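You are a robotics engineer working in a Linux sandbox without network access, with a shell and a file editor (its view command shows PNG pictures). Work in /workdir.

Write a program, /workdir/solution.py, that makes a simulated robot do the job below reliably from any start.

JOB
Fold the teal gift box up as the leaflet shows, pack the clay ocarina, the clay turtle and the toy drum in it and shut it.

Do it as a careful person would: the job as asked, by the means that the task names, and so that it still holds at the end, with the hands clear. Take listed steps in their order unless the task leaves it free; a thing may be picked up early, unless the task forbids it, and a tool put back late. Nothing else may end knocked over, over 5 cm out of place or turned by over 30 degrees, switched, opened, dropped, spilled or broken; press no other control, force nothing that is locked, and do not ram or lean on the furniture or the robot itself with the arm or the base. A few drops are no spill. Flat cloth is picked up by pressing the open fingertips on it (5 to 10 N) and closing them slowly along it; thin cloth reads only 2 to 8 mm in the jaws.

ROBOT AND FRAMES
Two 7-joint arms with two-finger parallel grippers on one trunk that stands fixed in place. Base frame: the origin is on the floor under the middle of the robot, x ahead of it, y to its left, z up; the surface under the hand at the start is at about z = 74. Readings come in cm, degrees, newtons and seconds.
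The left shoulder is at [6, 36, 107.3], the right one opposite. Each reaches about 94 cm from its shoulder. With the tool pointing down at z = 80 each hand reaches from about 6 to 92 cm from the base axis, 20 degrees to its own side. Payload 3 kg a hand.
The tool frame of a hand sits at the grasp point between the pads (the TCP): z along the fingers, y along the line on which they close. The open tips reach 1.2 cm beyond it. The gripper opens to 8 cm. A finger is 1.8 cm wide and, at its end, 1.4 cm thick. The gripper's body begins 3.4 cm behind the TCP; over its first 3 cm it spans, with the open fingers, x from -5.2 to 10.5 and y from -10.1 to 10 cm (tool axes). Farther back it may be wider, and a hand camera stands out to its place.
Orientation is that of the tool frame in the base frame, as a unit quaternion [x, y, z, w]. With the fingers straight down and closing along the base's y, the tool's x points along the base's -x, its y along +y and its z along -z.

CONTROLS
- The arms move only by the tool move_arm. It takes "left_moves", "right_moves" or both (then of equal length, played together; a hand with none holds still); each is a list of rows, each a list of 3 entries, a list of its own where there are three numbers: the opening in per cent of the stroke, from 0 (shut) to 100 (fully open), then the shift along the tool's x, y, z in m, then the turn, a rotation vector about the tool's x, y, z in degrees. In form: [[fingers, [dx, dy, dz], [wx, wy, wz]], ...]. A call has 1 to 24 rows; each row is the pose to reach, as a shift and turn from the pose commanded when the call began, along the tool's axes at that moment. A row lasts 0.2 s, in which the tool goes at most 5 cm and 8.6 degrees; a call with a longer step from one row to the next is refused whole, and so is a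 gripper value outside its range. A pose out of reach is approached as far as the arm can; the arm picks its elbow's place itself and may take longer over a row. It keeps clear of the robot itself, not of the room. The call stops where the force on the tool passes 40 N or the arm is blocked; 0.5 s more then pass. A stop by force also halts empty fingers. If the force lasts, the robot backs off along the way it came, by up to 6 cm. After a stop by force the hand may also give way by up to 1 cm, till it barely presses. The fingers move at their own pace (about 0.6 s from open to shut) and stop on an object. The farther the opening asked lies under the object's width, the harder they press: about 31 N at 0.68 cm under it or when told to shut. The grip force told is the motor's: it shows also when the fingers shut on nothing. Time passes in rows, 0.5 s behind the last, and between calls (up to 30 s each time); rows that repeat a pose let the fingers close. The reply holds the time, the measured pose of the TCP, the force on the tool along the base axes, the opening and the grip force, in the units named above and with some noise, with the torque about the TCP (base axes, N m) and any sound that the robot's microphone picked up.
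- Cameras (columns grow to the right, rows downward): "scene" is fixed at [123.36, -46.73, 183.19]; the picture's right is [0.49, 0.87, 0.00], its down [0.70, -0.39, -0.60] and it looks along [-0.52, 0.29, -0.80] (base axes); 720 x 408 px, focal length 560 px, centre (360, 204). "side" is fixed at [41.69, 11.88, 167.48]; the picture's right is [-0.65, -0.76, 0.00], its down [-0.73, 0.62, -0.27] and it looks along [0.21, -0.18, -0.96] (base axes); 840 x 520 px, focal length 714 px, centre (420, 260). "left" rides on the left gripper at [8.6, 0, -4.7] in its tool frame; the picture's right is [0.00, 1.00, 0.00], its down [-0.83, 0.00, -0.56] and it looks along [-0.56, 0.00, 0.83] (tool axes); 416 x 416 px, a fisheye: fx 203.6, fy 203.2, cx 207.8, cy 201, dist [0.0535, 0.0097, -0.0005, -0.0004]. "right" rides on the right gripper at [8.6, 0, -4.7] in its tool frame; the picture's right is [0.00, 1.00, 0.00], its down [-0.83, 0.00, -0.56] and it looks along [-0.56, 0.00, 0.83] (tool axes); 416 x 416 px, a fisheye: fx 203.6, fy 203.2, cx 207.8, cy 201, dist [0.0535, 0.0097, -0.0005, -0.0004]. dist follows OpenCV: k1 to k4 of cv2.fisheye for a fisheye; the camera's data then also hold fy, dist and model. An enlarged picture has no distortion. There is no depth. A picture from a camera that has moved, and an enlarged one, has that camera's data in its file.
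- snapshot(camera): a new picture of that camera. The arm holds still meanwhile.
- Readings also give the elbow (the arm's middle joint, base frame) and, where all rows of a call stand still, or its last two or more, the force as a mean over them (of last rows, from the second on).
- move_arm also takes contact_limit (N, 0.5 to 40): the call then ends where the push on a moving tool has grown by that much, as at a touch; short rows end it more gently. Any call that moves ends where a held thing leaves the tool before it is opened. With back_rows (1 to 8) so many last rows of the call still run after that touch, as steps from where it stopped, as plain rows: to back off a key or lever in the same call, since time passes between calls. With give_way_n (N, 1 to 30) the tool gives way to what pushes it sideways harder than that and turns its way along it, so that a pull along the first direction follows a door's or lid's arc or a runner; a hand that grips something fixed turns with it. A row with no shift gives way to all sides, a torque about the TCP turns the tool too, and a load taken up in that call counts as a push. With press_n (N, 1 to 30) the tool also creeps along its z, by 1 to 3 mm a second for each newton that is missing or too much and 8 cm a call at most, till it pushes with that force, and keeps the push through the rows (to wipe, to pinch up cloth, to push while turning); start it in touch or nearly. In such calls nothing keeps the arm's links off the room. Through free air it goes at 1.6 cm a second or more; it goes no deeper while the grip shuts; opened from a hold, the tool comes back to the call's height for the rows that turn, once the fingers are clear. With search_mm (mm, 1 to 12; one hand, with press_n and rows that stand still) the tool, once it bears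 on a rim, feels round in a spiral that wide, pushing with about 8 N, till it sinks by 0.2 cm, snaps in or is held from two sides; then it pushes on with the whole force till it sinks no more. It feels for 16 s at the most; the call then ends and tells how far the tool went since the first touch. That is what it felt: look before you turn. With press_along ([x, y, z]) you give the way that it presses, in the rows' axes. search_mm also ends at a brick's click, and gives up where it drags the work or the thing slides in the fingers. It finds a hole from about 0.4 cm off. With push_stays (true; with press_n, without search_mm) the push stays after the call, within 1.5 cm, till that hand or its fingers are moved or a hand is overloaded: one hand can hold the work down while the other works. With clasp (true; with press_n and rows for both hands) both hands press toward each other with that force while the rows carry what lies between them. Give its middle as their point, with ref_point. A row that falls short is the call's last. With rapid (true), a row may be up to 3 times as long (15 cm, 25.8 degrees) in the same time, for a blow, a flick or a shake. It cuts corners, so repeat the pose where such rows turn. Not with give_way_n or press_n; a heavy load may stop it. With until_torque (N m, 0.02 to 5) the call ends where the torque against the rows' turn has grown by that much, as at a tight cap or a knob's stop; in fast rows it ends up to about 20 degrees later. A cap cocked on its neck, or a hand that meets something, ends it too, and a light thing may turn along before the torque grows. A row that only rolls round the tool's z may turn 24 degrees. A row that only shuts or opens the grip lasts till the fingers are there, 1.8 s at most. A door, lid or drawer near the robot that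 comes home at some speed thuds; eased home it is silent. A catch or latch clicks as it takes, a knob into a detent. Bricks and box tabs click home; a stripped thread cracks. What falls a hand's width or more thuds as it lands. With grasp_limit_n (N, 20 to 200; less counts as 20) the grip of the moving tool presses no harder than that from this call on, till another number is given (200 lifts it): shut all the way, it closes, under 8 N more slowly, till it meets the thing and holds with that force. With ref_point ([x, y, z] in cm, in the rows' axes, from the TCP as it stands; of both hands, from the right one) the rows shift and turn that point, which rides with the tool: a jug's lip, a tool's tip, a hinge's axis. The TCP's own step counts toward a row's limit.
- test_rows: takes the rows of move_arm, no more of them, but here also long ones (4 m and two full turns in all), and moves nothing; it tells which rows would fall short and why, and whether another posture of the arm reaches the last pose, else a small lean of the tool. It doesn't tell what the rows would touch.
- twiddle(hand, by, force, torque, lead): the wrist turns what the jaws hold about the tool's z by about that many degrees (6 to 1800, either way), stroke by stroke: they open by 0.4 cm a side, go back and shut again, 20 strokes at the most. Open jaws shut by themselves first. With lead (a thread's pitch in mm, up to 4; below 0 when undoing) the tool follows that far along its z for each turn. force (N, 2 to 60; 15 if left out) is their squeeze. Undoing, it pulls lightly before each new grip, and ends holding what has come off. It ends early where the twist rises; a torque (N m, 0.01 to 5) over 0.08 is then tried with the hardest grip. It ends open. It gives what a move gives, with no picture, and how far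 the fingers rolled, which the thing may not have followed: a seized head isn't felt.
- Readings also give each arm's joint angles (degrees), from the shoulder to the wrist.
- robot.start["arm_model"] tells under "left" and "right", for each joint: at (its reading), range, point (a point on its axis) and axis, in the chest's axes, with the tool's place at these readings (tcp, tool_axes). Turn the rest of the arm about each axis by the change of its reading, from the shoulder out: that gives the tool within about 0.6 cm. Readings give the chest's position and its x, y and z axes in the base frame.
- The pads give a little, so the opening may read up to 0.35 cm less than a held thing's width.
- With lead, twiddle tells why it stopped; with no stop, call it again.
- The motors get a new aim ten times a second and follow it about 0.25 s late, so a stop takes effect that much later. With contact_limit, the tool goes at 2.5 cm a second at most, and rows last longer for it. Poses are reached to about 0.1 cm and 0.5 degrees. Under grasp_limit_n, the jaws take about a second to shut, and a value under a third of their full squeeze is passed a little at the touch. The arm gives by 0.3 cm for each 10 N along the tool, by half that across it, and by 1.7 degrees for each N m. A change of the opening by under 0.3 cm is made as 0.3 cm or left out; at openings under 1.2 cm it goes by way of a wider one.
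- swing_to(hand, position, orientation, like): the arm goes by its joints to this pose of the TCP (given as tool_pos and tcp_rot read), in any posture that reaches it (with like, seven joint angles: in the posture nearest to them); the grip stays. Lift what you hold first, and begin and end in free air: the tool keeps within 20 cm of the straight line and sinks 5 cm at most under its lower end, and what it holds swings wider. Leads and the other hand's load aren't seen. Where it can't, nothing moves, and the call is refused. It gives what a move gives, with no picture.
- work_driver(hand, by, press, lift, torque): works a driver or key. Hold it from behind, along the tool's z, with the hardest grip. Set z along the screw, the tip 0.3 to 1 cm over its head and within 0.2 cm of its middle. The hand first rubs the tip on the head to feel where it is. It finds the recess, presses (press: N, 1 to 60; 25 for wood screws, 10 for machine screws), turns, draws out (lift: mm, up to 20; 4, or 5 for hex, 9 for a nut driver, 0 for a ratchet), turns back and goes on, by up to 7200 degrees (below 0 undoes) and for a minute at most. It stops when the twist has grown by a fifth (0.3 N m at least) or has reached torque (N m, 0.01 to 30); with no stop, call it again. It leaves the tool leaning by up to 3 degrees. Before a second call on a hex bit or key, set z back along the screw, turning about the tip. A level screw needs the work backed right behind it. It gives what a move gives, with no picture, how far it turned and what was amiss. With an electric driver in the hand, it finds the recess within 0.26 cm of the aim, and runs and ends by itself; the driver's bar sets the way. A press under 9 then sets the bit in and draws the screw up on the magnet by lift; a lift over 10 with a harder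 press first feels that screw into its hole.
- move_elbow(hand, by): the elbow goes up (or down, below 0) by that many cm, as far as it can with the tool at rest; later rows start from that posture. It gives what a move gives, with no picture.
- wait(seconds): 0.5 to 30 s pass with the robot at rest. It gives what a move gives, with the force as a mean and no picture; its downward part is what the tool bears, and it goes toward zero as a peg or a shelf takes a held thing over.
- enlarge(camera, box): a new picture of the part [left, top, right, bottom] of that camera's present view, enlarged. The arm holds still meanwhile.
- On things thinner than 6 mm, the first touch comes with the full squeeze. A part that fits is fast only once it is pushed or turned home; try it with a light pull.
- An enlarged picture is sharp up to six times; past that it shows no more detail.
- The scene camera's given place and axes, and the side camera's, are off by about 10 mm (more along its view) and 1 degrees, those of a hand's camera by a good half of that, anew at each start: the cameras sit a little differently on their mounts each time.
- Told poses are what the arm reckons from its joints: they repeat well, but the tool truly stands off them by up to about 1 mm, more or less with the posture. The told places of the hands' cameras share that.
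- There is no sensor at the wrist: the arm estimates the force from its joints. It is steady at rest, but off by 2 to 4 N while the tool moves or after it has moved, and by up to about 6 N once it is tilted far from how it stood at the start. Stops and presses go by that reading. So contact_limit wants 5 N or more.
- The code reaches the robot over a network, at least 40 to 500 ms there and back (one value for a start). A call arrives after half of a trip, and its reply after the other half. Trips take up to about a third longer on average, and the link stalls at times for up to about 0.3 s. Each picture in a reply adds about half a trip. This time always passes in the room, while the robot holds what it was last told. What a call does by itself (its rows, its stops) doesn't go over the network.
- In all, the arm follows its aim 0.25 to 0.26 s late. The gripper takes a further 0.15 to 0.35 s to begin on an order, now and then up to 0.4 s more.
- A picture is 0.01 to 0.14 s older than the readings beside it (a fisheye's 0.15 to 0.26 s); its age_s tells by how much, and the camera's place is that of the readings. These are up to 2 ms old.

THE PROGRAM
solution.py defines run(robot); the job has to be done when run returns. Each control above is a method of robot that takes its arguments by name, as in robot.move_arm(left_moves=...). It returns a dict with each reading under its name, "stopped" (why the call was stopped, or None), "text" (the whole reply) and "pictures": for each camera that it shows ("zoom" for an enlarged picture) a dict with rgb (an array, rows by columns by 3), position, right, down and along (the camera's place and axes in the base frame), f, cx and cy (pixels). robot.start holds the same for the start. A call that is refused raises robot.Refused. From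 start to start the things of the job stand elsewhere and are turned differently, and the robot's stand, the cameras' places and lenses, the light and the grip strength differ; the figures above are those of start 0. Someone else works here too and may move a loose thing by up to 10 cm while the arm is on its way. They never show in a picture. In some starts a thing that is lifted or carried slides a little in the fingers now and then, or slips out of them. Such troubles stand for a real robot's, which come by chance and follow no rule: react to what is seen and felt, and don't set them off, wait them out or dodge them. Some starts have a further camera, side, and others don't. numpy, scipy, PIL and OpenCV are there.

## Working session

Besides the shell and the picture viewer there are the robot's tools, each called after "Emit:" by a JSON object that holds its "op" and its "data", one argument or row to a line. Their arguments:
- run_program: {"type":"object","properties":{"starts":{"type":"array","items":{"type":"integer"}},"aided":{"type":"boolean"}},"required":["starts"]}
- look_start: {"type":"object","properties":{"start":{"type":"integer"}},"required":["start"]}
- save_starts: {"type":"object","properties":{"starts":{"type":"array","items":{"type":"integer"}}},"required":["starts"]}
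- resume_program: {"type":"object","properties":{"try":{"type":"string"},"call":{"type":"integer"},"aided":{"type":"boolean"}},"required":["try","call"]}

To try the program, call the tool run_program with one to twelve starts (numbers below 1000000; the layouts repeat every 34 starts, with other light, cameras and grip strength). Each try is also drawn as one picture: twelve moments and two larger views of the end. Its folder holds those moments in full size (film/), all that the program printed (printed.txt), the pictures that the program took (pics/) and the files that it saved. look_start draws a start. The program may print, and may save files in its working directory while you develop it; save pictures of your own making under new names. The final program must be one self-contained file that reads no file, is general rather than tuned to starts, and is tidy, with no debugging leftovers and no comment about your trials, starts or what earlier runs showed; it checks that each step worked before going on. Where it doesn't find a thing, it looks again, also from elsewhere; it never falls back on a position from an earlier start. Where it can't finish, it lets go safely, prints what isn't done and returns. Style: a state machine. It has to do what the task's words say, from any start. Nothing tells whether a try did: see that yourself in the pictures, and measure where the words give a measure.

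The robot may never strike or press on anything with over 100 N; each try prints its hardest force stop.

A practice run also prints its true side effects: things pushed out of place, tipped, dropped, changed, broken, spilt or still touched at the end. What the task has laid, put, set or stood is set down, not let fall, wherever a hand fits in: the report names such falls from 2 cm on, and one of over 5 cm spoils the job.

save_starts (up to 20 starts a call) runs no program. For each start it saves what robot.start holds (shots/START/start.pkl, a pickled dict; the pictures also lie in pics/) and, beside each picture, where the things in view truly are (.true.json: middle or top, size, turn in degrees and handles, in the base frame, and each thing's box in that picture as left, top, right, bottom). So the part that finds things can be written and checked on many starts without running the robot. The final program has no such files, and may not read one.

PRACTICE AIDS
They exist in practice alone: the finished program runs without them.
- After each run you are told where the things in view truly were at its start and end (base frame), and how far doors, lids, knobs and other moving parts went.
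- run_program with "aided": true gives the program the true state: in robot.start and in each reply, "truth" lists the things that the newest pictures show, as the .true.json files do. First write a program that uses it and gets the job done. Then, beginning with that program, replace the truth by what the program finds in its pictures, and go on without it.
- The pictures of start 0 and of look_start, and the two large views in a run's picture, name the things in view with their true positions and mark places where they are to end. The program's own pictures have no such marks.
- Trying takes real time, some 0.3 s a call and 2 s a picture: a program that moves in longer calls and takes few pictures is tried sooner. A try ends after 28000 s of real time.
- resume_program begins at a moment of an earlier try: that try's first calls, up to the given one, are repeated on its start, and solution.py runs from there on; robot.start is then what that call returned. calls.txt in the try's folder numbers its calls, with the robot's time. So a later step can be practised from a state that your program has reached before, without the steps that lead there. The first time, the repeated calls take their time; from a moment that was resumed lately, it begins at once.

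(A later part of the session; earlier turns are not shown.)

View /tmp/ends.png

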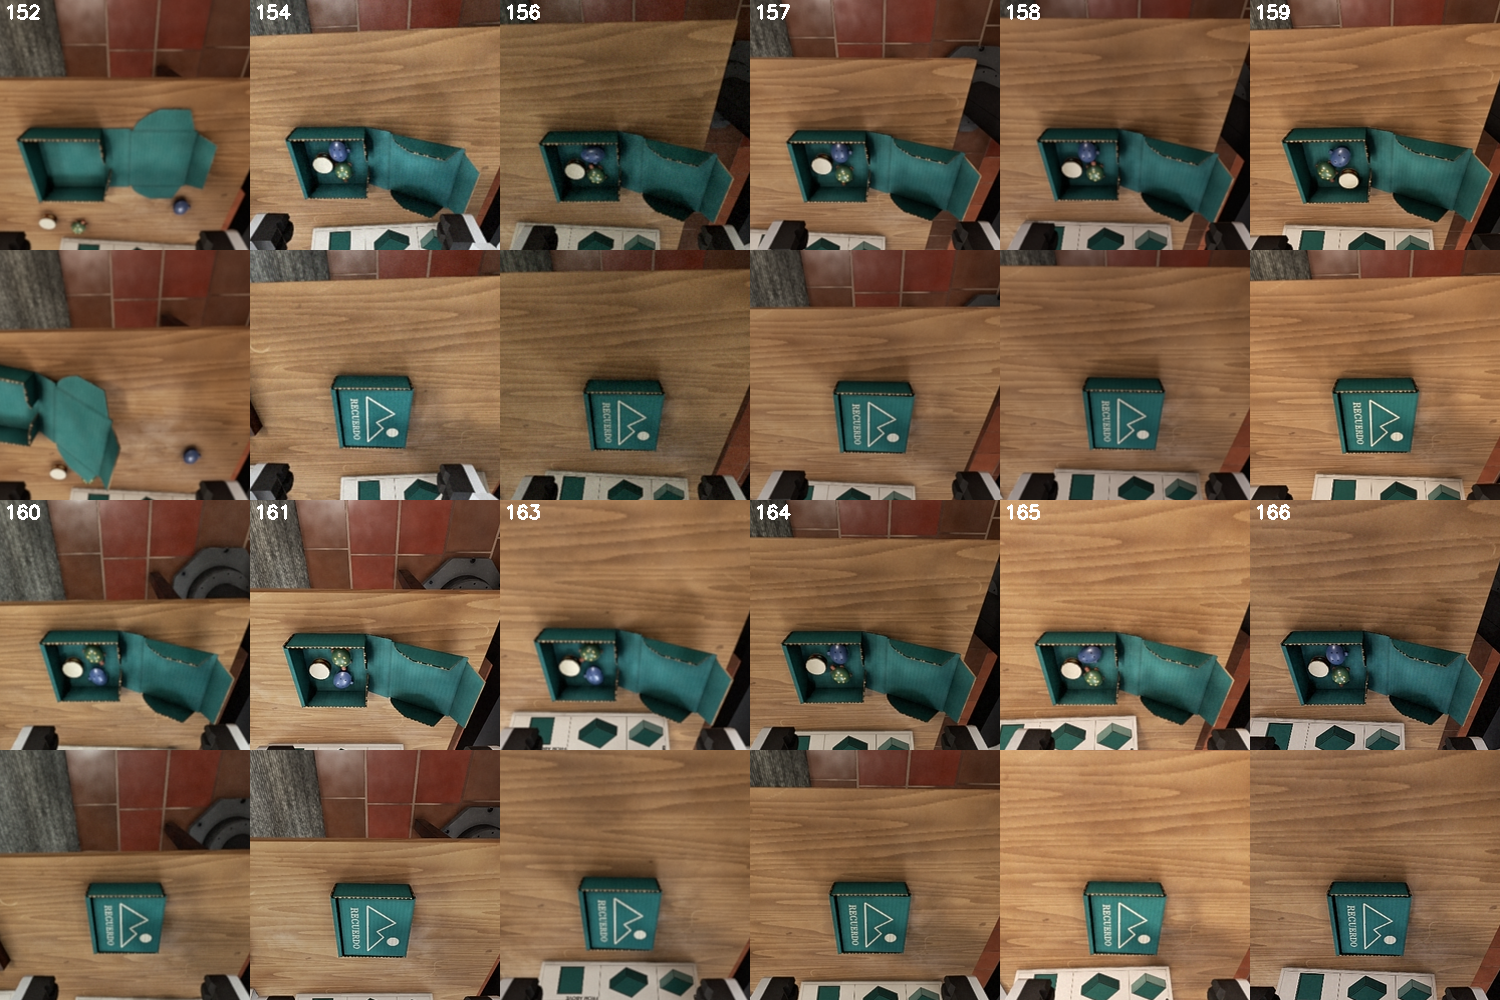

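```bash
cd /workdir && cat src/c_box* src/e_plan*
```

```text
# ---------------------------------------------------------------- the card

SKIN = 0.15             # half the card's thickness
SIDE_AT, END_AT = 7.65, 7.16    # creases round the base, from its middle
WALL = 5.11             # height of the walls
INNER_EDGE = 17.72      # free edge of the inner wall in the flat blank
LID = 13.3
FLAP_AT, FLAP = 25.57, 4.3
WING_AT, WING = 7.19, 4.28

Panel = namedtuple('Panel', 'parent way at outline')


def whole(*half):
    """An outline that is symmetric about the box's middle line."""
    return [*half, *[(-u, y) for u, y in reversed(half)]]


def cut_blank():
    """The panels of the flat blank. Each hangs on its parent by a crease at that distance that way."""
    panels = {
        'base': Panel(None, 0, 0, whole((SIDE_AT, -END_AT), (SIDE_AT, END_AT))),
        'front wall': Panel('base', 270, END_AT, whole((7.8, -END_AT), (7.8, -12.27))),
        'wall top': Panel('front wall', 270, 12.27, whole((7.35, -12.27), (7.35, -12.95))),
        'inner wall': Panel('wall top', 270, 12.95, whole((7.35, -12.95), (7.02, -INNER_EDGE), (6.05, -INNER_EDGE),
                                                          (5.65, -18.02), (2.7, -18.02), (2.35, -INNER_EDGE))),
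        'back wall': Panel('base', 90, END_AT, whole((7.8, END_AT), (7.8, 12.27))),
        'lid': Panel('back wall', 90, 12.27, whole((WING_AT, 12.27), (WING_AT, FLAP_AT))),
        'flap': Panel('lid', 90, FLAP_AT, whole((6.72, FLAP_AT), (5.52, 29.89))),
    }
    wing = vec((WING_AT, 13), (8.3, 13.25), (9.45, 14.3), (10.6, 15.9), (11.47, 17.65), (11.47, 23.15), (WING_AT, 25))
    side = vec((SIDE_AT, -6.82), (12.75, -6.82), (12.75, 6.82), (SIDE_AT, 6.82))
    ear = vec((7.95, 6.82), (12.55, 6.82), (12.55, 10.7), (11.6, 12.65), (7.95, 12.7))
    for hand, s in SIDE.items():
        panels[hand + ' wing'] = Panel('lid', 90 - 90 * s, WING_AT, wing * (s, 1))
        panels[hand + ' side'] = Panel('base', 90 - 90 * s, SIDE_AT, side * (s, 1))
        panels[hand + ' back ear'] = Panel(hand + ' side', 90, 6.82, ear * (s, 1))
        panels[hand + ' front ear'] = Panel(hand + ' side', 270, 6.82, ear * (s, -1))
    return panels


PANELS = cut_blank()
CREASES = [name for name in PANELS if name != 'base']


def rim(outline, spacing):
    """Points along an outline, and the outward direction at each."""
    corners = vec(*outline)
    sense = np.sign(cv2.contourArea(corners.astype(np.float32), True))
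    points, outward = [], []
    for a, b in zip(corners, np.roll(corners, -1, 0)):
        length = np.linalg.norm(b - a)
        count = int(np.ceil(length / spacing))
        points += [a + (b - a) * (k + 0.5) / count for k in range(count)]
        outward += [vec(b[1] - a[1], a[0] - b[0]) * sense / length] * count
    return vec(*points), vec(*outward)


RIMS = {name: rim(panel.outline, 0.6) for name, panel in PANELS.items()}


class Box(Frame):
    """Where the box stands and how far each crease is folded."""

    def __init__(self, x, y, yaw, folds=None):
        super().__init__(x, y, yaw, mirror=sind(yaw) < 0)
        self.stand = vec(x, y, yaw)
        self.folds = {**dict.fromkeys(CREASES, 0.0), **(folds or {})}
        self.placed = {'base': (self.axes, self.world((0, 0, SKIN)))}
        for name in CREASES:
            parent, way, at, _ = PANELS[name]
            out, up, angle = vec(*unit(way), 0), vec(0, 0, 1), self.folds[name]
            turn = (np.eye(3) + (cosd(angle) - 1) * (np.outer(out, out) + np.outer(up, up))
                    + sind(angle) * (np.outer(up, out) - np.outer(out, up)))
            axes, origin = self.placed[parent]
            self.placed[name] = axes @ turn, origin + axes @ (out - turn @ out) * at

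    def refolded(self, folds):
        return Box(*self.stand, {**self.folds, **folds})

    def lid_slope(self):
        return self.folds['back wall'] + self.folds['lid']

    def face(self, name, points, eye=None):
        """Points of the flat blank where that panel has them now: on the face turned to the eye, if given."""
        axes, origin = self.placed[name]
        lift = 0.0 if eye is None else SKIN * np.sign((eye - origin) @ axes[:, 2])
        return origin + np.asarray(points, float) @ axes[:, :2].T + lift * axes[:, 2]

    def edges(self):
        return np.vstack([self.face(name, RIMS[name][0]) for name in PANELS])


# ---------------------------------------------------------------- planning

PHASES = ('tray', 'lid', 'shut')


def outward(hand):
    """The heading, in the box's frame, that turns a hand's camera to its own side."""
    return 90 - 90 * SIDE[hand]


def roles(box):
    """The hand that works at the front wall and the one that works at the lid. The right one takes the far end."""
    return ('left', 'right') if box.mirror else ('right', 'left')


def flat_lid_holder(box, hand):
    """The pose that pins the flat lid. The right hand leans far back, since its arm passes the front wall."""
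    lean = 6 if hand == 'left' else 20
    return box.pose((2.8 * SIDE[hand], 16.5, 0.55 + HALF_WIDTH * sind(lean)), 90, lean, -12 * SIDE[hand])


def tray_holder(box, hand):
    """The pose that holds the tray down by one finger on a side wall's top."""
    return box.pose((SIDE_AT * SIDE[hand], -3.5, WALL + 0.45), 270, 20, 0, 8, aside=-4.62 * SIDE[hand])


def clearance(pose, points, load=0.0):
    """The least distance from the hand, and a toy of that radius in it, to any of the points."""
    if not len(points):
        return np.inf
    half = pose.opening / 2
    low = vec((-1, half, -1), (-1, half, -3.4), (-3, 0, -30), (-5.2, 0, -30), (-6, 0, -30), (-load, 0, -0.6))
    high = vec((1, half + 1.4, TIP), (1, half + 2.2, -1), (3, 10.2, -3.4), (10.5, 3, -3.4), (6, 6, -9), (load, load, 1.7))
    seen = (points - pose.place) @ pose.axes
    seen[:, 1] = np.abs(seen[:, 1])
    beyond = np.maximum(np.maximum(low[:, None] - seen, seen - high[:, None]), 0)[:6 if load else 5]
    return np.sqrt((beyond ** 2).sum(axis=2).min())


def toy_points(toys):
    """Points that fill the toys' bodies."""
    points = [toy.place + vec(*reach * KINDS[name].sizes[0] * unit(way), z) for name, toy in toys.items()
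              for way in range(0, 360, 30) for reach, z in ((1.1, 1.2), (0.6, 2.2))]
    return vec(*points).reshape(-1, 3)


def lack(have, want):
    return max(0.0, want - have)


def key_poses(box, phase):
    """The farthest-flung poses of a phase of the folding, and the stretch of the box that needs table under it."""
    front, lid = roles(box)
    f, l = SIDE[front], SIDE[lid]
    if phase == 'tray':
        poses = [(front, box.pose((0, -19.5, 0), outward(front))),
                 (front, box.pose((0, -16.5, 3.7), outward(front), 0, -17 * f)),
                 (lid, flat_lid_holder(box, lid)),
                 (lid, box.pose((0, 7.4, 5), 90, 32, 0, 8))]
        for hand, s in SIDE.items():
            poses += [(hand, box.pose((15 * s, 0, 0), 90)), (hand, box.pose((14.5 * s, 0, 1), outward(hand), 8)),
                      *[(hand, box.pose((5.4 * s, y, 2.6), outward(hand), 8, 0, 7)) for y in (-6.5, 6.5)]]
        return poses, (-13, 18)
    poses = [(front, tray_holder(box, front))]
    if phase == 'shut':
        return poses + [(front, box.pose((0, 12.5, 6), 90, 33, 0, 8)),
                        (lid, box.pose((3 * l, -4.5, 7.5), outward(lid), 8, -35 * l, 3)),
                        (lid, box.pose((3 * l, 27, 11), outward(lid), 8, 10 * l))], (-9, 10)
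    poses += [(lid, box.pose((4.4 * l, 32, 0), outward(lid))), (lid, box.pose((13.4 * l, 32.6, 4), outward(lid))),
              (lid, box.pose((4.4 * l, 29.7, 3.3), outward(lid), 0, 15 * l))]
    for hand, s in SIDE.items():
        poses += [(hand, box.pose((13.7 * s, 20.2, 0), 90)), (hand, box.pose((13.2 * s, 20.2, 1), outward(hand), 9)),
                  (hand, box.pose((14.9 * s, 20.2, 4), 90 - 40 * s)), (hand, box.pose((18 * s, 14, 16), outward(hand))),
                  (hand, box.pose((4.7 * s, 19.6, 0.4), outward(hand), 7, 0, 4))]
    return poses, (-9, 23.5)


class Siting:
    """Rates places for the box: in reach, on the table and clear of everything else.

    The box stands square to the robot. To be shut it needs its lid toward the robot, and turns by the right for that.
    """

    def __init__(self, box, phase, desk, toys):
        self.box, self.phase, self.desk, self.toys = box, phase, desk, toys
        self.yaw = 90 + 180 * (np.round((box.stand[2] - 90) / 180) - (box.mirror and phase == 'shut'))
        self.mirror = sind(self.yaw) < 0
        self.later = PHASES[PHASES.index(phase) + 1:len(PHASES) - self.mirror]
        self.rim = box.local(box.edges())
        self.toy_points = toy_points(toys)

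    def trouble(self, stand, phase):
        """By how many cm, in all, that stand falls short for the phase."""
        frame = Frame(*stand, self.mirror)
        poses, span = key_poses(frame, phase)
        corners = frame.world([(u, y, 0) for u in (-9.5, 9.5) for y in span])
        return (lack(corners[:, 0].min(), self.desk.near) + lack(corners[:, 1].min(), self.desk.right)
                + sum(lack(REACH, stretch(hand, pose)) for hand, pose in poses)
                + lack(min(pose.place[0] for _, pose in poses), ELBOW_ROOM)
                + lack(min(clearance(pose, self.desk.obstacles) for hand, pose in poses if hand == 'left'), 2)
                + 3 * lack(min(clearance(pose, self.toy_points) for _, pose in poses), 1))

    def shove(self, stand):
        """How far the card would push into the toys on its way to that stand."""
        worst = 0.0
        for share in np.linspace(0.2, 1, 5):
            rim = Frame(*self.box.stand + share * (stand - self.box.stand), self.mirror).world(self.rim)
            for name, toy in self.toys.items():
                gap = np.linalg.norm((rim - toy.place)[:, :2], axis=1).min()
                inside = cv2.pointPolygonTest(cv2.convexHull(rim[:, :2].astype(np.float32)), toy.place[:2], False) > 0
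                worst = max(worst, lack(-gap if inside else gap, KINDS[name].radius + 0.5))
        return worst

    def best(self):
        def cost(place):
            stand = vec(*place, self.yaw)
            return (self.trouble(stand, self.phase) + 0.3 * sum(self.trouble(stand, phase) for phase in self.later)
                    + 0.5 * self.shove(stand) + 0.01 * np.linalg.norm(place - self.box.stand[:2])
                    + 0.03 * lack(place[1] - self.desk.right, 13) + 0.1 * lack(place[1], -18) + 0.03 * lack(place[0], 52))

        place = min((vec(x, y) for x in range(42, 70, 4) for y in range(-28, 4, 4)), key=cost)
        for size in (2, 1, 0.5):
            place = min((place + size * vec(x, y) for x in (-1, 0, 1) for y in (-1, 0, 1)), key=cost)
        return vec(*place, self.yaw)


def within_wrist(hand, pose):
    return abs(hand_angles(hand, pose.axes)[0] - MID_HEADING[hand]) < 158


def grasps(name, toy, points):
    """For each hand, the best way to take the toy and its cost. Far toys are taken with the hand leaning back."""
    kind, spot = KINDS[name], Frame(*toy.place[:2], z=toy.place[2])
    best = {}
    for hand in HANDS:
        for head in toy.heading + np.arange(0, 360, 15):
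            for lean in range(0, -41, -8):
                for opening in (7.2, 5.8):
                    pose = spot.pose((0, 0, GRASP_LEVEL + 0.95 * sind(-lean)), head, lean, 0, opening)
                    pose = pose._replace(place=pose.place + vec(*unit(head), 0) * 0.6 * sind(-lean))
                    span = stretch(hand, pose)
                    cost = (1.5 * lack(REACH, span) + 20 * lack(FULL_REACH, span) - lean / 12 + 0.4 * (7.2 - opening)
                            + (kind.sizes[0] > kind.sizes[1]) * 4 * sind(head - toy.heading) ** 2
                            + 0.3 * (hand == 'right') + 0.3 * lack(148, twist(hand, pose)))
                    if within_wrist(hand, pose) and cost < best.get(hand, (np.inf,))[0]:
                        cost += 5 * lack(clearance(pose, points), 1.5)
                        cost += 3 * lack(np.linalg.norm(points - forearm_end(hand, pose), axis=1).min(), FOREARM_ROOM)
                        best[hand] = min(best.get(hand, (np.inf,)), (cost, pose), key=lambda option: option[0])
    return best


def stowed(name, toy, box, slack=0.0):
    """Whether the toy lies in the tray, clear of where the wings and the flap go."""
    u, y, _ = box.local(toy.place)
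    size = KINDS[name].sizes[0] - slack
    return abs(u) + size < 6.5 and -5.6 < y - size and y + size < 6.7


def slot(name, hand, box, others, points):
    """The best pose in which that hand can lay the toy in the tray, and its cost."""
    kind = KINDS[name]
    best = np.inf, None
    for u in kind.slot[0] + np.arange(-7, 7.1, 0.5):
        for y in kind.slot[1] + np.arange(-6, 6.1, 0.5):
            place = box.world((u, y, 0))
            if not stowed(name, Toy(place, 0), box, slack=-0.3):
                continue
            base = 0.2 * np.hypot(u - kind.slot[0], y - kind.slot[1]) + 5 * sum(
                lack(np.linalg.norm((place - toy.place)[:2]), kind.sizes[0] + KINDS[other].sizes[0] + 0.8)
                for other, toy in others.items())
            for head in range(0, 360, 90):
                pose = box.pose((u, y, 2 * SKIN + GRASP_LEVEL), head, 0, 0, 2 * kind.sizes[1] + 0.8)
                cost = (base + 3 * lack(REACH, stretch(hand, pose))
                        + 5 * lack(6.5 - abs(u), kind.radius if head % 180 == 0 else 0))
                if within_wrist(hand, pose) and cost < best[0]:
                    cost += 5 * lack(clearance(pose._replace(place=pose.place + vec(0, 0, 1)), points), 0.6)
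                    best = min(best, (cost, pose), key=lambda option: option[0])
    return best
```

```bash
cd /workdir && cat src/f_steps*
```

```text
# ---------------------------------------------------------------- folding

AJAR = {'back wall': 89, 'lid': 54, 'flap': 57}
TUCKS = (112, 120, 128)     # how far the flap is bent in to pass the front wall: farther each time it catches


def lifted(pose, by):
    return pose._replace(place=pose.place + vec(0, 0, by))


def over(pose, height):
    """That pose with the fingertips at this height over the table."""
    return lifted(pose, TABLE + height - pose.place[2] - TIP * pose.axes[2, 2])


class Crease:
    """One spot on a crease, with a panel of that length lying flat beyond it."""

    def __init__(self, box, way, at, length, beside):
        self.box, self.way, self.at, self.length, self.beside = box, way, at, length, vec(*beside)

    def point(self, out, z):
        return vec(*self.beside + (self.at + out) * unit(self.way), z)

    def on_panel(self, angle, radius):
        """How far out and up the panel's outer face is at that fold and radius."""
        return radius * unit(angle) + SKIN * vec(sind(angle), 1 - cosd(angle))

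    def finger_back(self, out, z, head, tilt=0.0, lean=0.0):
        """The back of the shut fingers faces the crease; the hand tilts away from it."""
        sense = sind(self.way - head)
        return self.box.pose(self.point(out, z), head, lean, sense * tilt, aside=-sense * FINGER)

    def finger_side(self, out, z, lean, ahead=HALF_WIDTH):
        """The side of the shut fingers faces the crease; the camera faces away from it."""
        return self.box.pose(self.point(out, z), self.way, lean, ahead=-ahead)


class Lid:
    """Poses of the open hand that shuts the lid, for given folds of back wall, lid and flap."""

    def __init__(self, box, hand):
        self.box, self.hand, self.side = box, hand, SIDE[hand]

    @staticmethod
    def on_lid(back, lid, inset):
        return vec(END_AT, SKIN) + WALL * unit(back) + (LID - inset) * unit(back + lid) + SKIN * unit(back + lid - 90)

    @staticmethod
    def on_flap(back, lid, flap, out):
        return (vec(END_AT, SKIN) + WALL * unit(back) + LID * unit(back + lid)
                + out * unit(back + lid + flap) + SKIN * unit(back + lid + flap - 90))

    def pose(self, point, tilt, opening, aside):
        return self.box.pose((3 * self.side, *point), outward(self.hand), 8, self.side * tilt, opening,
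                             aside=self.side * aside)

    def pushing(self, back, lid, flap, tilt, opening):
        """The leading finger is on the flap."""
        pad = back + lid + flap > 180 - tilt
        point = self.on_flap(back, lid, flap, 3.4 - FINGER * pad)
        return self.pose(point, tilt, opening, -opening / 2 - FINGER * (not pad))

    def tucking(self, back, lid, flap, inset, hover):
        """One pad is on the flap, the other on or over the lid."""
        point = self.on_flap(back, lid, flap, 2.2)
        span = point - self.on_lid(back, lid, inset) - hover * unit(back + lid - 90)
        opening = np.linalg.norm(span)
        return self.pose(point, np.degrees(np.arctan2(span[1], -span[0])), opening, -opening / 2)

    def closing(self, back, lid, tilt, opening):
        """The trailing finger is on the lid."""
        return self.pose(self.on_lid(back, lid, 2.6), tilt, opening, opening / 2)


def through(shape, *keys):
    """The poses of that shape on the way from each of these sets of numbers to the next."""
    way = []
    for a, b in zip(vec(*keys), vec(*keys[1:])):
        count = int(max(abs(sum(b[:2] - a[:2])) / 2.5, abs(b[2] - a[2]) / 5)) + 1
        way += [shape(*a + (b - a) * share) for share in steps(0, 1, 1 / count)]
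    return way


class Folder:
    """The hand movements that fold the box. Each takes the box as it was last seen."""

    def __init__(self, arms):
        self.arms = arms

    def hold(self, hand, pose, force):
        """Comes down on the card and keeps it pressed to the table."""
        self.arms.go(hand, lifted(pose, 0.6))
        self.arms.touch(hand, lifted(pose, -0.9))
        self.arms.press(hand, force, stay=True)
        if abs(self.arms.measured(hand).place[2] - pose.place[2]) > 0.9:
            raise Failed('the %s hand found nothing to hold down' % hand)

    def take_wall(self, hand, pose, force=30):
        if not 0.12 < self.arms.grip(hand, pose, force) < 0.7:
            raise Failed('the %s hand did not get hold of the card' % hand)

    def lift_edge(self, hand, crease, head, force, top=48):
        """Feels for a flat panel's edge, bites into it with that force and raises it: it then stays off the table."""
        def finger(out, z=0.0, tilt=0.0):
            return crease.finger_back(out, level + z, head, tilt)

        def push():
            return (arms.force(hand) - free) @ out

        arms, edge, level = self.arms, crease.length, 0.0
        out = crease.box.axes @ vec(*unit(crease.way), 0)
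        arms.go(hand, over(finger(edge + 0.9), arms.tips(hand)[2] - TABLE), finger(edge + 1.1, 1.5))
        if arms.touch(hand, finger(edge + 0.9, 0.3), step=0.25):
            raise Failed('something lies in the way of the %s hand' % hand)
        if arms.touch(hand, finger(edge + 0.9, -0.25), step=0.06):
            level = np.clip(arms.tips(hand)[2] - TABLE + 0.02, -0.08, 0.08)
        arms.go(hand, finger(edge + 0.8))
        free = arms.force(hand)
        for _ in range(6):
            arms.touch(hand, finger(edge - 1.2), step=0.15)
            felt, bite = edge + (arms.measured(hand).place - finger(edge).place) @ out, 0.28
            arms.go(hand, finger(felt - bite))
            if push() > 3.3:
                break
        else:
            raise Failed('the %s hand did not feel the edge' % hand)
        while push() < force and bite < 0.6:
            bite += 0.12
            arms.go(hand, finger(felt - bite))
        crease.at += felt - edge
        arms.go(hand, *[finger(*crease.on_panel(a, edge - bite), np.interp(a, (10, 50), (0, 15))) for a in steps(0, top, 3)])
        arms.go(hand, finger(edge + 1, 2.15, 10), step=1)

    def push_over(self, hand, crease, finger, top, force=0):
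        """Gets under a raised panel and folds it to that angle, or till it resists with that force.

        finger(out, z, angle) gives the poses.
        """
        def at(angle):
            radius = crease.length - np.interp(angle, (15, 50, 90, 130), (0.25, 0.8, 1.2, 1.0))
            return finger(*crease.on_panel(angle, radius) - (0, np.interp(angle, (15, 50, 75), (0.6, 0.4, 0))), angle)

        easy = top - 25 if force else top
        self.arms.go(hand, finger(crease.length + 1, 2.2, 15), finger(crease.length + 0.8, 0.5, 15), at(15))
        self.arms.go(hand, *map(at, steps(15, easy, 5.5)))
        if force:
            self.arms.go(hand, *map(at, steps(easy, top, 1.8)), contact_limit=force)
        self.arms.go(hand, *map(at, steps(easy, 0.45 * top, 10)))

    def drag(self, box, goal):
        """Moves the flat blank to a new stand under the fingertips, which slip by about a fifth of the way."""
        arms = self.arms
        stands = [Box(*box.stand + share * (goal - box.stand)) for share in np.linspace(-0.12, 1.12, 5)]
        ways = {hand: [stand.pose((10.2 * SIDE[hand], 0, 0.45), outward(hand), 8, 0, 6) for stand in stands]
                for hand in HANDS}
        if max(stretch(hand, pose) for hand in HANDS for pose in ways[hand]) > REACH + 1.5:
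            way = [stand.pose((0, 0, 0.45), outward('right'), 8, 0, 6) for stand in stands]
            ways = {'right': way}
            self.stand_aside('left')
        arms.move({hand: [over(way[0], 12), lifted(way[0], 0.6)] for hand, way in ways.items()})
        arms.move({hand: [lifted(way[0], -0.9)] for hand, way in ways.items()}, step=0.3, contact_limit=5)
        arms.move({hand: [arms.aim[hand]] * 5 for hand in ways}, press_n=9)
        arms.move({hand: [lifted(pose, arms.aim[hand].place[2] - pose.place[2]) for pose in way[1:]]
                   for hand, way in ways.items()}, step=0.6, turn=2, press_n=9)
        arms.move({hand: [arms.raised(hand, 3)] for hand in ways}, step=1)

    def slide(self, box, goal):
        """Moves the box to a new stand by a side wall, if one is up."""
        arms = self.arms

        def way(hand):
            slant = 90 - box.folds[hand + ' side']
            stands = [Frame(*box.stand + share * (goal - box.stand), box.mirror) for share in np.linspace(0, 1, 13)]
            return [stand.pose((SIDE[hand] * (SIDE_AT + 3 * sind(slant)), 0, 3.1), 90, 0, -SIDE[hand] * slant)
                    for stand in stands]

        hands = [hand for hand in HANDS
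                 if box.folds[hand + ' side'] > 55 and all(within_wrist(hand, pose) for pose in way(hand))]
        if not hands:
            self.drag(box, goal)
            return
        hand = min(hands, key=lambda hand: max(stretch(hand, pose) for pose in way(hand)))
        start, *rest = way(hand)
        self.stand_aside(OTHER[hand])
        arms.go(hand, over(start, 16)._replace(opening=3.5), start._replace(opening=3.5))
        self.take_wall(hand, start)
        arms.go(hand, *rest, step=0.8, turn=3)
        arms.go(hand, *[rest[-1]._replace(opening=3.0)] * 2)

    def stand_aside(self, hand):
        self.arms.go(hand, Frame(0, 0).pose((48, 36 * SIDE[hand], 35), 180 - 90 * SIDE[hand], opening=8))

    def fold_side(self, box, hand):
        """Folds a side far past upright, since it springs back, while the other hand holds the base."""
        other, crease = OTHER[hand], Crease(box, outward(hand), SIDE_AT, WALL, (0, 0))
        holding = box.pose((3.8 * SIDE[other], 0, 0.45), outward(other), 10, 0, 4)
        flat = box.folds[hand + ' side'] < 14
        ready = crease.finger_back(WALL + 2, 12, 90) if flat else crease.finger_side(WALL + 1, 12, 9)
        self.arms.move({hand: [ready], other: [over(holding, 12)]})
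        self.hold(other, holding, 24)
        if flat:
            self.lift_edge(hand, crease, 90, 8, 52)
        self.push_over(hand, crease, lambda out, z, _: crease.finger_side(out, z, 9), 162, 27)
        self.arms.go(hand, self.arms.raised(hand, 4))

    def square_sides(self, box):
        """Pushes sides that have sunk upright again, from both hands at once."""
        creases = {hand: Crease(box, outward(hand), SIDE_AT, WALL, (0, 2)) for hand in HANDS}

        def way(*points, **options):
            self.arms.move({hand: [crease.finger_side(out, z, 10) for out, z in points]
                            for hand, crease in creases.items()}, **options)

        way((6, 13), (6, 1.5))
        way((3.5, 1.5), (0.9, 3.6), step=0.5)
        way((-0.3, 3.8), step=0.15, contact_limit=10)
        way((1.5, 3.8), (2, 13), step=1.5)

    def fold_ears(self, box, hand, ends):
        """One open hand sweeps a side's ears in, its inner finger backing the wall; the other holds the far side."""
        arms, s, other = self.arms, SIDE[hand], OTHER[hand]

        def holding(slant, opening=0.0):
            return box.pose((-s * (SIDE_AT + 2.6 * sind(slant)), 0, SKIN + 2.6 * cosd(slant)), 90, 0, s * slant, opening)

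        def spanning(end, inner, outer):
            inner, outer = vec(*inner) * (s, end), vec(*outer) * (s, end)
            head = np.degrees(np.arctan2(*(outer - inner)[::-1] * end)) - 90 * s
            return box.pose((*(inner + outer) / 2, 2.6), head, 8 * cosd(outward(hand) - head),
                            8 * sind(outward(hand) - head), np.linalg.norm(outer - inner) - 1.3)

        arms.move({hand: [box.pose((14 * s, 0, 13), outward(hand), 12, 0, 6.5)], other: [over(holding(8, 5), 12)]})
        arms.go(other, holding(8, 5))
        self.take_wall(other, holding(8))
        arms.go(other, lifted(holding(20), -0.1), turn=4)
        for end in ends:
            way = [spanning(end, *fingers) for fingers in (
                ((5.9, 3), (12.2, 9.3)), ((6.65, 3), (9.3, 10.3)), ((6.65, 2.5), (7, 10.6)), ((6.65, 2), (5, 10)),
                ((6.4, 0.5), (4.4, 8.2)), ((6, -2), (4.4, 5.6)), ((6, -3.5), (5.2, 4.2)), ((6, -4.5), (6, 3.4)))]
            arms.go(hand, lifted(way[0], 6), way[0])
            arms.go(hand, *way[1:], way[-1], step=0.9, turn=4)
            arms.go(hand, *way[-2:2:-1], lifted(way[3], 6), step=1.5)
        arms.go(hand, box.pose((15 * s, 0, 14), outward(hand), 12, 0, 6.5))
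        arms.go(other, holding(8), *[holding(8, 4)] * 3, turn=4)

    def hold_lid_flat(self, box, hand):
        pose = flat_lid_holder(box, hand)
        self.arms.go(hand, over(pose, 14))
        self.hold(hand, pose, 22)

    def curl_front(self, box):
        """Stands the inner wall up, to have a handle for the front wall."""
        hand, other = roles(box)
        head, crease = outward(hand), Crease(box, 270, 12.45, INNER_EDGE - 12.45, (0, 0))

        def at(angle):
            """The finger rises with the edge: a downward drag would fold the inner wall before the wall top."""
            out, z = crease.on_panel(angle, crease.length)
            lag = np.interp(angle, (10, 25, 60, 100), (0.8, 0.6, 0.2, 0.6))
            return crease.finger_back(out, z - lag, head, np.interp(angle, (10, 45, 100), (10, 17, 15)))

        self.hold_lid_flat(box, other)
        self.arms.go(hand, crease.finger_back(crease.length + 1, 14, head))
        if box.folds['wall top'] + box.folds['inner wall'] < 14:
            self.lift_edge(hand, crease, head, 4.5, 52)
        self.arms.go(hand, *[crease.finger_back(crease.length + 0.8, z, head, 10) for z in (2.2, 0.3)], at(10))
        self.arms.go(hand, *map(at, steps(10, 100, 4)))
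        self.arms.go(hand, *map(at, steps(100, 45, 10)))

    def raise_front(self, box):
        """Grips the inner wall and carries the front wall up by it."""
        arms, (hand, other) = self.arms, roles(box)

        def pose(y, z, opening, tilt=0.0):
            return box.pose((0, y, z), outward(hand), 4, SIDE[hand] * tilt, opening)

        def carried(angle):
            tilt = np.interp(angle, (0, 30, 90), (0, 10, 15))
            y = -END_AT - WALL * cosd(angle) + np.interp(angle, (0, 20, 70, 90), (-0.33, 0, 0.18, 0))
            return pose(y + 2.25 * sind(tilt), SKIN + WALL * sind(angle) + 2.25 * cosd(tilt), 0, tilt)

        self.hold_lid_flat(box, other)
        arms.go(hand, pose(-13.9, 14, 8), pose(-13.9, 2.2, 8))
        arms.go(hand, *[pose(-12.6 - opening / 6, 2.4 - opening / 40, opening) for opening in steps(8, 1, 0.5)])
        self.take_wall(hand, carried(0))
        arms.go(hand, *map(carried, steps(0, 87, 3)))
        arms.go(hand, *[pose(-7 - opening / 2, 7.6, opening) for opening in steps(0, 8, 1)], pose(-11, 14, 8))

    def hold_ears(self, box, hand):
        """Draws both back ears in and down: that holds the tray, with its sides upright and all ears low."""
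        arms = self.arms
        pose = box.pose((0, 6.85, 5), 90, 32, 0, 8)
        arms.go(hand, over(pose, 14), over(pose, 6.7))
        arms.touch(hand, over(pose, 4.5))
        arms.press(hand, 14, [arms.raised(hand, 0, opening) for opening in np.repeat((7.3, 6.6, 5.8, 5), 4)])
        arms.press(hand, 16, stay=True)
        if arms.tips(hand)[2] < TABLE + 4.3:
            raise Failed('the %s hand slipped off the ears' % hand)

    def tuck_front(self, box):
        """Sweeps the inner wall over the ears and down into the tray, and fastens it there."""
        arms, (hand, other) = self.arms, roles(box)
        s = SIDE[hand]

        def leading(y, z, opening=4.6, tilt=0.0):
            """The back of the finger that faces the lid is there; the hand tilts toward the front."""
            return box.pose((3 * s, y, z), outward(hand), 2, -s * tilt, opening, aside=s * (opening / 2 + FINGER))

        if box.folds['wall top'] + box.folds['inner wall'] < 70:
            keys = (-14.5, 7.3), (-11, 7.6), (-9, 8), (-6, 7.9), (-3.5, 7), (-3, 5.8)
        else:
            keys = (-6, 7.2, 8, 25), (1, 7.6, 8, 25), (-2, 6.2, 4.8, 15)
        arms.go(hand, lifted(leading(*keys[0]), 7))
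        self.hold_ears(box, other)
        arms.go(hand, leading(*keys[0]))
        arms.go(hand, *[leading(*key) for key in keys[1:]], step=0.6, turn=3)
        if not arms.go(hand, leading(-2.8, 4.5, 4.2), leading(-3.1, 1.25, 4.2), step=0.3, contact_limit=28):
            self.seat_tabs(box)
        arms.go(hand, *[arms.aim[hand]._replace(opening=4.6)] * 3, leading(-3.3, 8), leading(-9, 12))
        arms.go(other, arms.raised(other, 3), step=1)

    def straddling(self, box, opening, tilt=0.0):
        hand = roles(box)[0]
        return box.pose((3 * SIDE[hand], -6.83, 1.25), outward(hand), 2, SIDE[hand] * tilt, opening)

    def seat_tabs(self, box):
        """Pinches the inner wall to the front wall, rocking it over the base, and presses its tabs home by the palm."""
        arms, hand = self.arms, roles(box)[0]
        arms.go(hand, *[self.straddling(box, opening) for opening in np.repeat((3.4, 2.6, 1.8), 3)], grasp_limit_n=40)
        for _ in range(6):
            width = arms.grip(hand, self.straddling(box, 0), 40)
            if width <= 1.1:
                break
            arms.go(hand, *[self.straddling(box, 0, tilt) for tilt in (3, 6, 6, 3, 0, -3, -3, 0, 0)], grasp_limit_n=40)
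        if 0.7 < width <= 1.1:
            lightly = self.straddling(box, width - 0.2)
            arms.go(hand, *[lightly] * 6)
            arms.touch(hand, lifted(lightly, -1), step=0.15)
            arms.press(hand, 20, [arms.aim[hand]] * 6)
            arms.press(hand, 16, [arms.raised(hand, 0, 2.0)] * 6)

    def reseat_tabs(self, box):
        hand, astride = roles(box)[0], self.straddling(box, 4.2)
        self.arms.go(hand, over(astride, 14), over(astride, 6))
        self.arms.go(hand, astride, step=0.5, contact_limit=10)
        self.seat_tabs(box)
        self.arms.go(hand, *[self.arms.raised(hand, 0, 4.2)] * 3, over(astride, 12))

    def lid_holder(self, box, hand, spot, angle, clear=0.0):
        """The pose that holds the lid at that spot (U, Y and the hand's lean) while it slopes by that angle."""
        s, (u, y, lean) = SIDE[hand], spot
        point = vec(END_AT, 0.3 + HALF_WIDTH * sind(lean)) + (y - END_AT) * unit(angle) + clear * unit(angle + 90)
        return box.pose((u * s, *point), outward(hand), lean, -s * min(angle, box.lid_slope(), 30), 4)

    def hold_lid(self, box, hand, spot):
        """Presses the lid, which may slope up, flat to the table."""
        way = [self.lid_holder(box, hand, spot, angle) for angle in steps(box.lid_slope() + 12, 5, 4)]
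        self.arms.set_elbows(ELBOWS_OUT)
        self.arms.go(hand, over(way[0], 18), *way)
        self.arms.make_room(hand)
        self.hold(hand, self.lid_holder(box, hand, spot, 0, 0.15), 24)

    def release_lid(self, box, hand, spot):
        top = box.lid_slope() + 8
        self.arms.go(hand, *[self.lid_holder(box, hand, spot, angle) for angle in steps(0, top, 3)],
                     self.lid_holder(box, hand, spot, top, 8))

    def hold_tray(self, box, hand):
        pose = tray_holder(box, hand)
        self.arms.go(hand, over(pose, 16))
        self.hold(hand, pose, 15)

    def bend_flap(self, box):
        """Folds the flap just past upright: it has to stay springy to hold the lid shut."""
        (other, hand), spot = roles(box), (5.2, 17, 18)
        head, crease = outward(hand), Crease(box, 90, FLAP_AT - 0.1, FLAP, (4.4 * SIDE[hand], 0))
        ready = crease.finger_back(FLAP + 1.5, 4, head, 0, 3)
        beside = ready._replace(place=ready.place + 9 * SIDE[hand] * box.axes[:, 0])
        self.hold_lid(box, other, spot)
        self.arms.go(hand, over(beside, 14), beside, ready)
        if box.folds['flap'] < 14:
            self.lift_edge(hand, crease, head, 8)
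        self.push_over(hand, crease, lambda out, z, angle: crease.finger_back(
            out, z, head, np.interp(angle, (15, 50, 100), (8, 15, 10)), np.interp(angle, (30, 90), (0, 8))), 100)
        self.arms.go(hand, ready, beside, over(beside, 14))
        self.release_lid(box, other, spot)

    def push_ears(self, box, hand):
        """Pushes both back ears in once more: one that stands out a little would wedge the back wall."""
        def pose(y, z=2.8):
            return box.pose((0, y, z), 90, 25, 0, 6)

        self.arms.go(hand, pose(12, 16), pose(12))
        self.arms.go(hand, pose(5.4), step=0.8)
        self.arms.go(hand, pose(9), pose(12, 12), step=2)

    def raise_back(self, box):
        """Carries the back wall upright by the flap, lets the lid sink back and folds the flap over again."""
        arms, (other, hand) = self.arms, roles(box)
        s, pinch = SIDE[hand], 1.5
        back, lid = (box.folds['back wall'], box.folds['lid']) if box.lid_slope() > 5 else (0.0, 0.0)

        def carried(angle, bend, tilt, opening=0.0):
            point = vec(END_AT, SKIN) + WALL * unit(angle) + (LID - 0.05) * unit(angle + bend) + pinch * unit(90 + tilt)
            return box.pose((3 * s, *point + opening / 8 * unit(tilt)), outward(hand), 10, -s * tilt, opening)

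        def closing(opening):
            """The pads rise with the edge of the slanting flap, which would stick to them and be shoved."""
            return lifted(carried(back, lid, first, opening), -min(1.0, opening ** 2 / 18))

        first = min(back + lid, 20)
        self.hold_tray(box, other)
        if back < 10:
            self.push_ears(box, hand)
        arms.go(hand, over(closing(8), 20), *map(closing, steps(8.5, 1, 0.5)))
        self.take_wall(hand, carried(back, lid, first))
        pinch += arms.measured(hand).place[2] - carried(back, lid, first).place[2]
        arms.go(hand, *[carried(angle, np.clip(0.3 * angle, lid, 6), np.interp(angle, (back, 50), (first, 14)))
                        for angle in steps(back, 92, 2)])
        arms.go(hand, *[carried(angle, 0, np.interp(angle, (22, 70), (31, 14))) for angle in steps(92, 22, 3)])
        arms.go(hand, *[carried(22 + opening, 0, 31 - 1.5 * opening, opening) for opening in steps(0, 7, 1)])
        arms.go(hand, arms.raised(hand, 7))

    def fold_wing(self, box, hand):
        """Folds this hand's wing right over, so that it then stays upright."""
        crease, spot = Crease(box, outward(hand), WING_AT, WING, (0, 20.2)), (4.7, 19.6, 7)
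        self.hold_lid(box, OTHER[hand], spot)
        self.arms.go(hand, crease.finger_side(WING + 4.5, 14, 9), crease.finger_side(WING + 2.5, 4, 9))
        self.arms.make_room(hand)
        if box.folds[hand + ' wing'] < 14:
            self.arms.go(hand, crease.finger_back(WING + 2.2, 4, 90))
            self.lift_edge(hand, crease, 90, 8)
        self.push_over(hand, crease, lambda out, z, _: crease.finger_side(out, z, 9), 175, 14)
        self.arms.go(hand, self.arms.raised(hand, 4), box.pose((18 * SIDE[hand], 14, 16), outward(hand)))
        self.release_lid(box, OTHER[hand], spot)

    def swing_lid(self, box):
        """Swings the lid over by its flap, till it is ajar. The other hand ends where its camera sees that."""
        arms, (other, hand) = self.arms, roles(box)
        pushing = Lid(box, hand).pushing
        back, lid, flap = box.folds['back wall'], box.folds['lid'], np.clip(box.folds['flap'], 38, 56)
        first, upright, ajar = (back, lid, flap, 10, 2), (88, 30, 61, 10, 3.6), (*AJAR.values(), -16, 3.6)
        if back + lid >= 110:
            arms.go(hand, lifted(pushing(*ajar), 12))
            arms.go(hand, pushing(*ajar), step=0.6)
        else:
            behind = pushing(*first)._replace(place=pushing(*first).place + 1.5 * box.axes[:, 1])
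            keys = [key for key in ((48, 16, 60, 15, 3), (70, 22, 62, 15, 3.6)) if sum(key[:2]) > back + lid + 18]
            self.hold_tray(box, other)
            arms.go(hand, *[lifted(behind, 8)] * 3)
            arms.go(hand, behind, pushing(*first))
            arms.go(hand, *through(pushing, first, (back + 6, lid + 5, flap + 8, 12, 2), *keys, upright))
            arms.go(other, arms.raised(other, 1), box.pose((18.7 * SIDE[other], -6, 9), 270, 20, 0, 8))
            if arms.go(hand, *through(pushing, upright, ajar), contact_limit=13):
                raise Failed('a wing caught on a side wall')
        arms.go(other, box.pose((26 * SIDE[other], 2, 14), outward(other), opening=8))

    def tuck_flap(self, box):
        """Bends the flap in, with the other hand behind the box as a stop, and starts it down inside the front wall."""
        arms, (other, hand) = self.arms, roles(box)
        lid, s, square = Lid(box, hand), SIDE[other], (89, 58, 85, 1.8, 0.4)

        def backstop(y, z, u=0.0, lean=33):
            return box.pose((s * u, y, z), 90, lean, 0, 8)

        arms.go(other, backstop(14, 12, 22, 10), backstop(12.5, 6), backstop(10, 4))
        arms.go(other, backstop(8.05, 4), step=0.4)
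        arms.go(hand, *through(lid.tucking, (89, 54, 57, 0.8, 0.8), (89, 56, 70, 1.2, 0.7), square))
        for flap in TUCKS:
            poised = (89, 68, flap, 2.6, 0)
            arms.go(hand, *through(lid.tucking, square, (89, 60, flap, 2.4, 0.2), poised))
            jammed = arms.go(hand, *through(lid.tucking, poised, (89, 77, flap, 2.6, 0)), contact_limit=14)
            if not jammed:
                arms.go(hand, *through(lid.closing, (89, 77, -35, 3.1), (89, 78, -12, 4), (89, 80, 5, 4.6)))
                break
        arms.go(other, backstop(11, 4.2), backstop(14, 14, 20, 10))
        if jammed:
            raise Failed('the flap caught on the front wall')

    def press_lid(self, box):
        """Pushes the lid level with the rim, and no deeper."""
        arms, hand = self.arms, roles(box)[1]
        way = through(Lid(box, hand).closing, (89, 80, 5, 4.6), (88.5, 86, 5, 4.6), (88.5, 92.5, 4, 4.6))
        if box.lid_slope() >= 160:
            arms.go(hand, lifted(way[0], 10), lifted(way[0], 2.5))
        arms.go(hand, *way, step=0.2)
        arms.go(hand, arms.raised(hand, 1.5), step=0.4)
```

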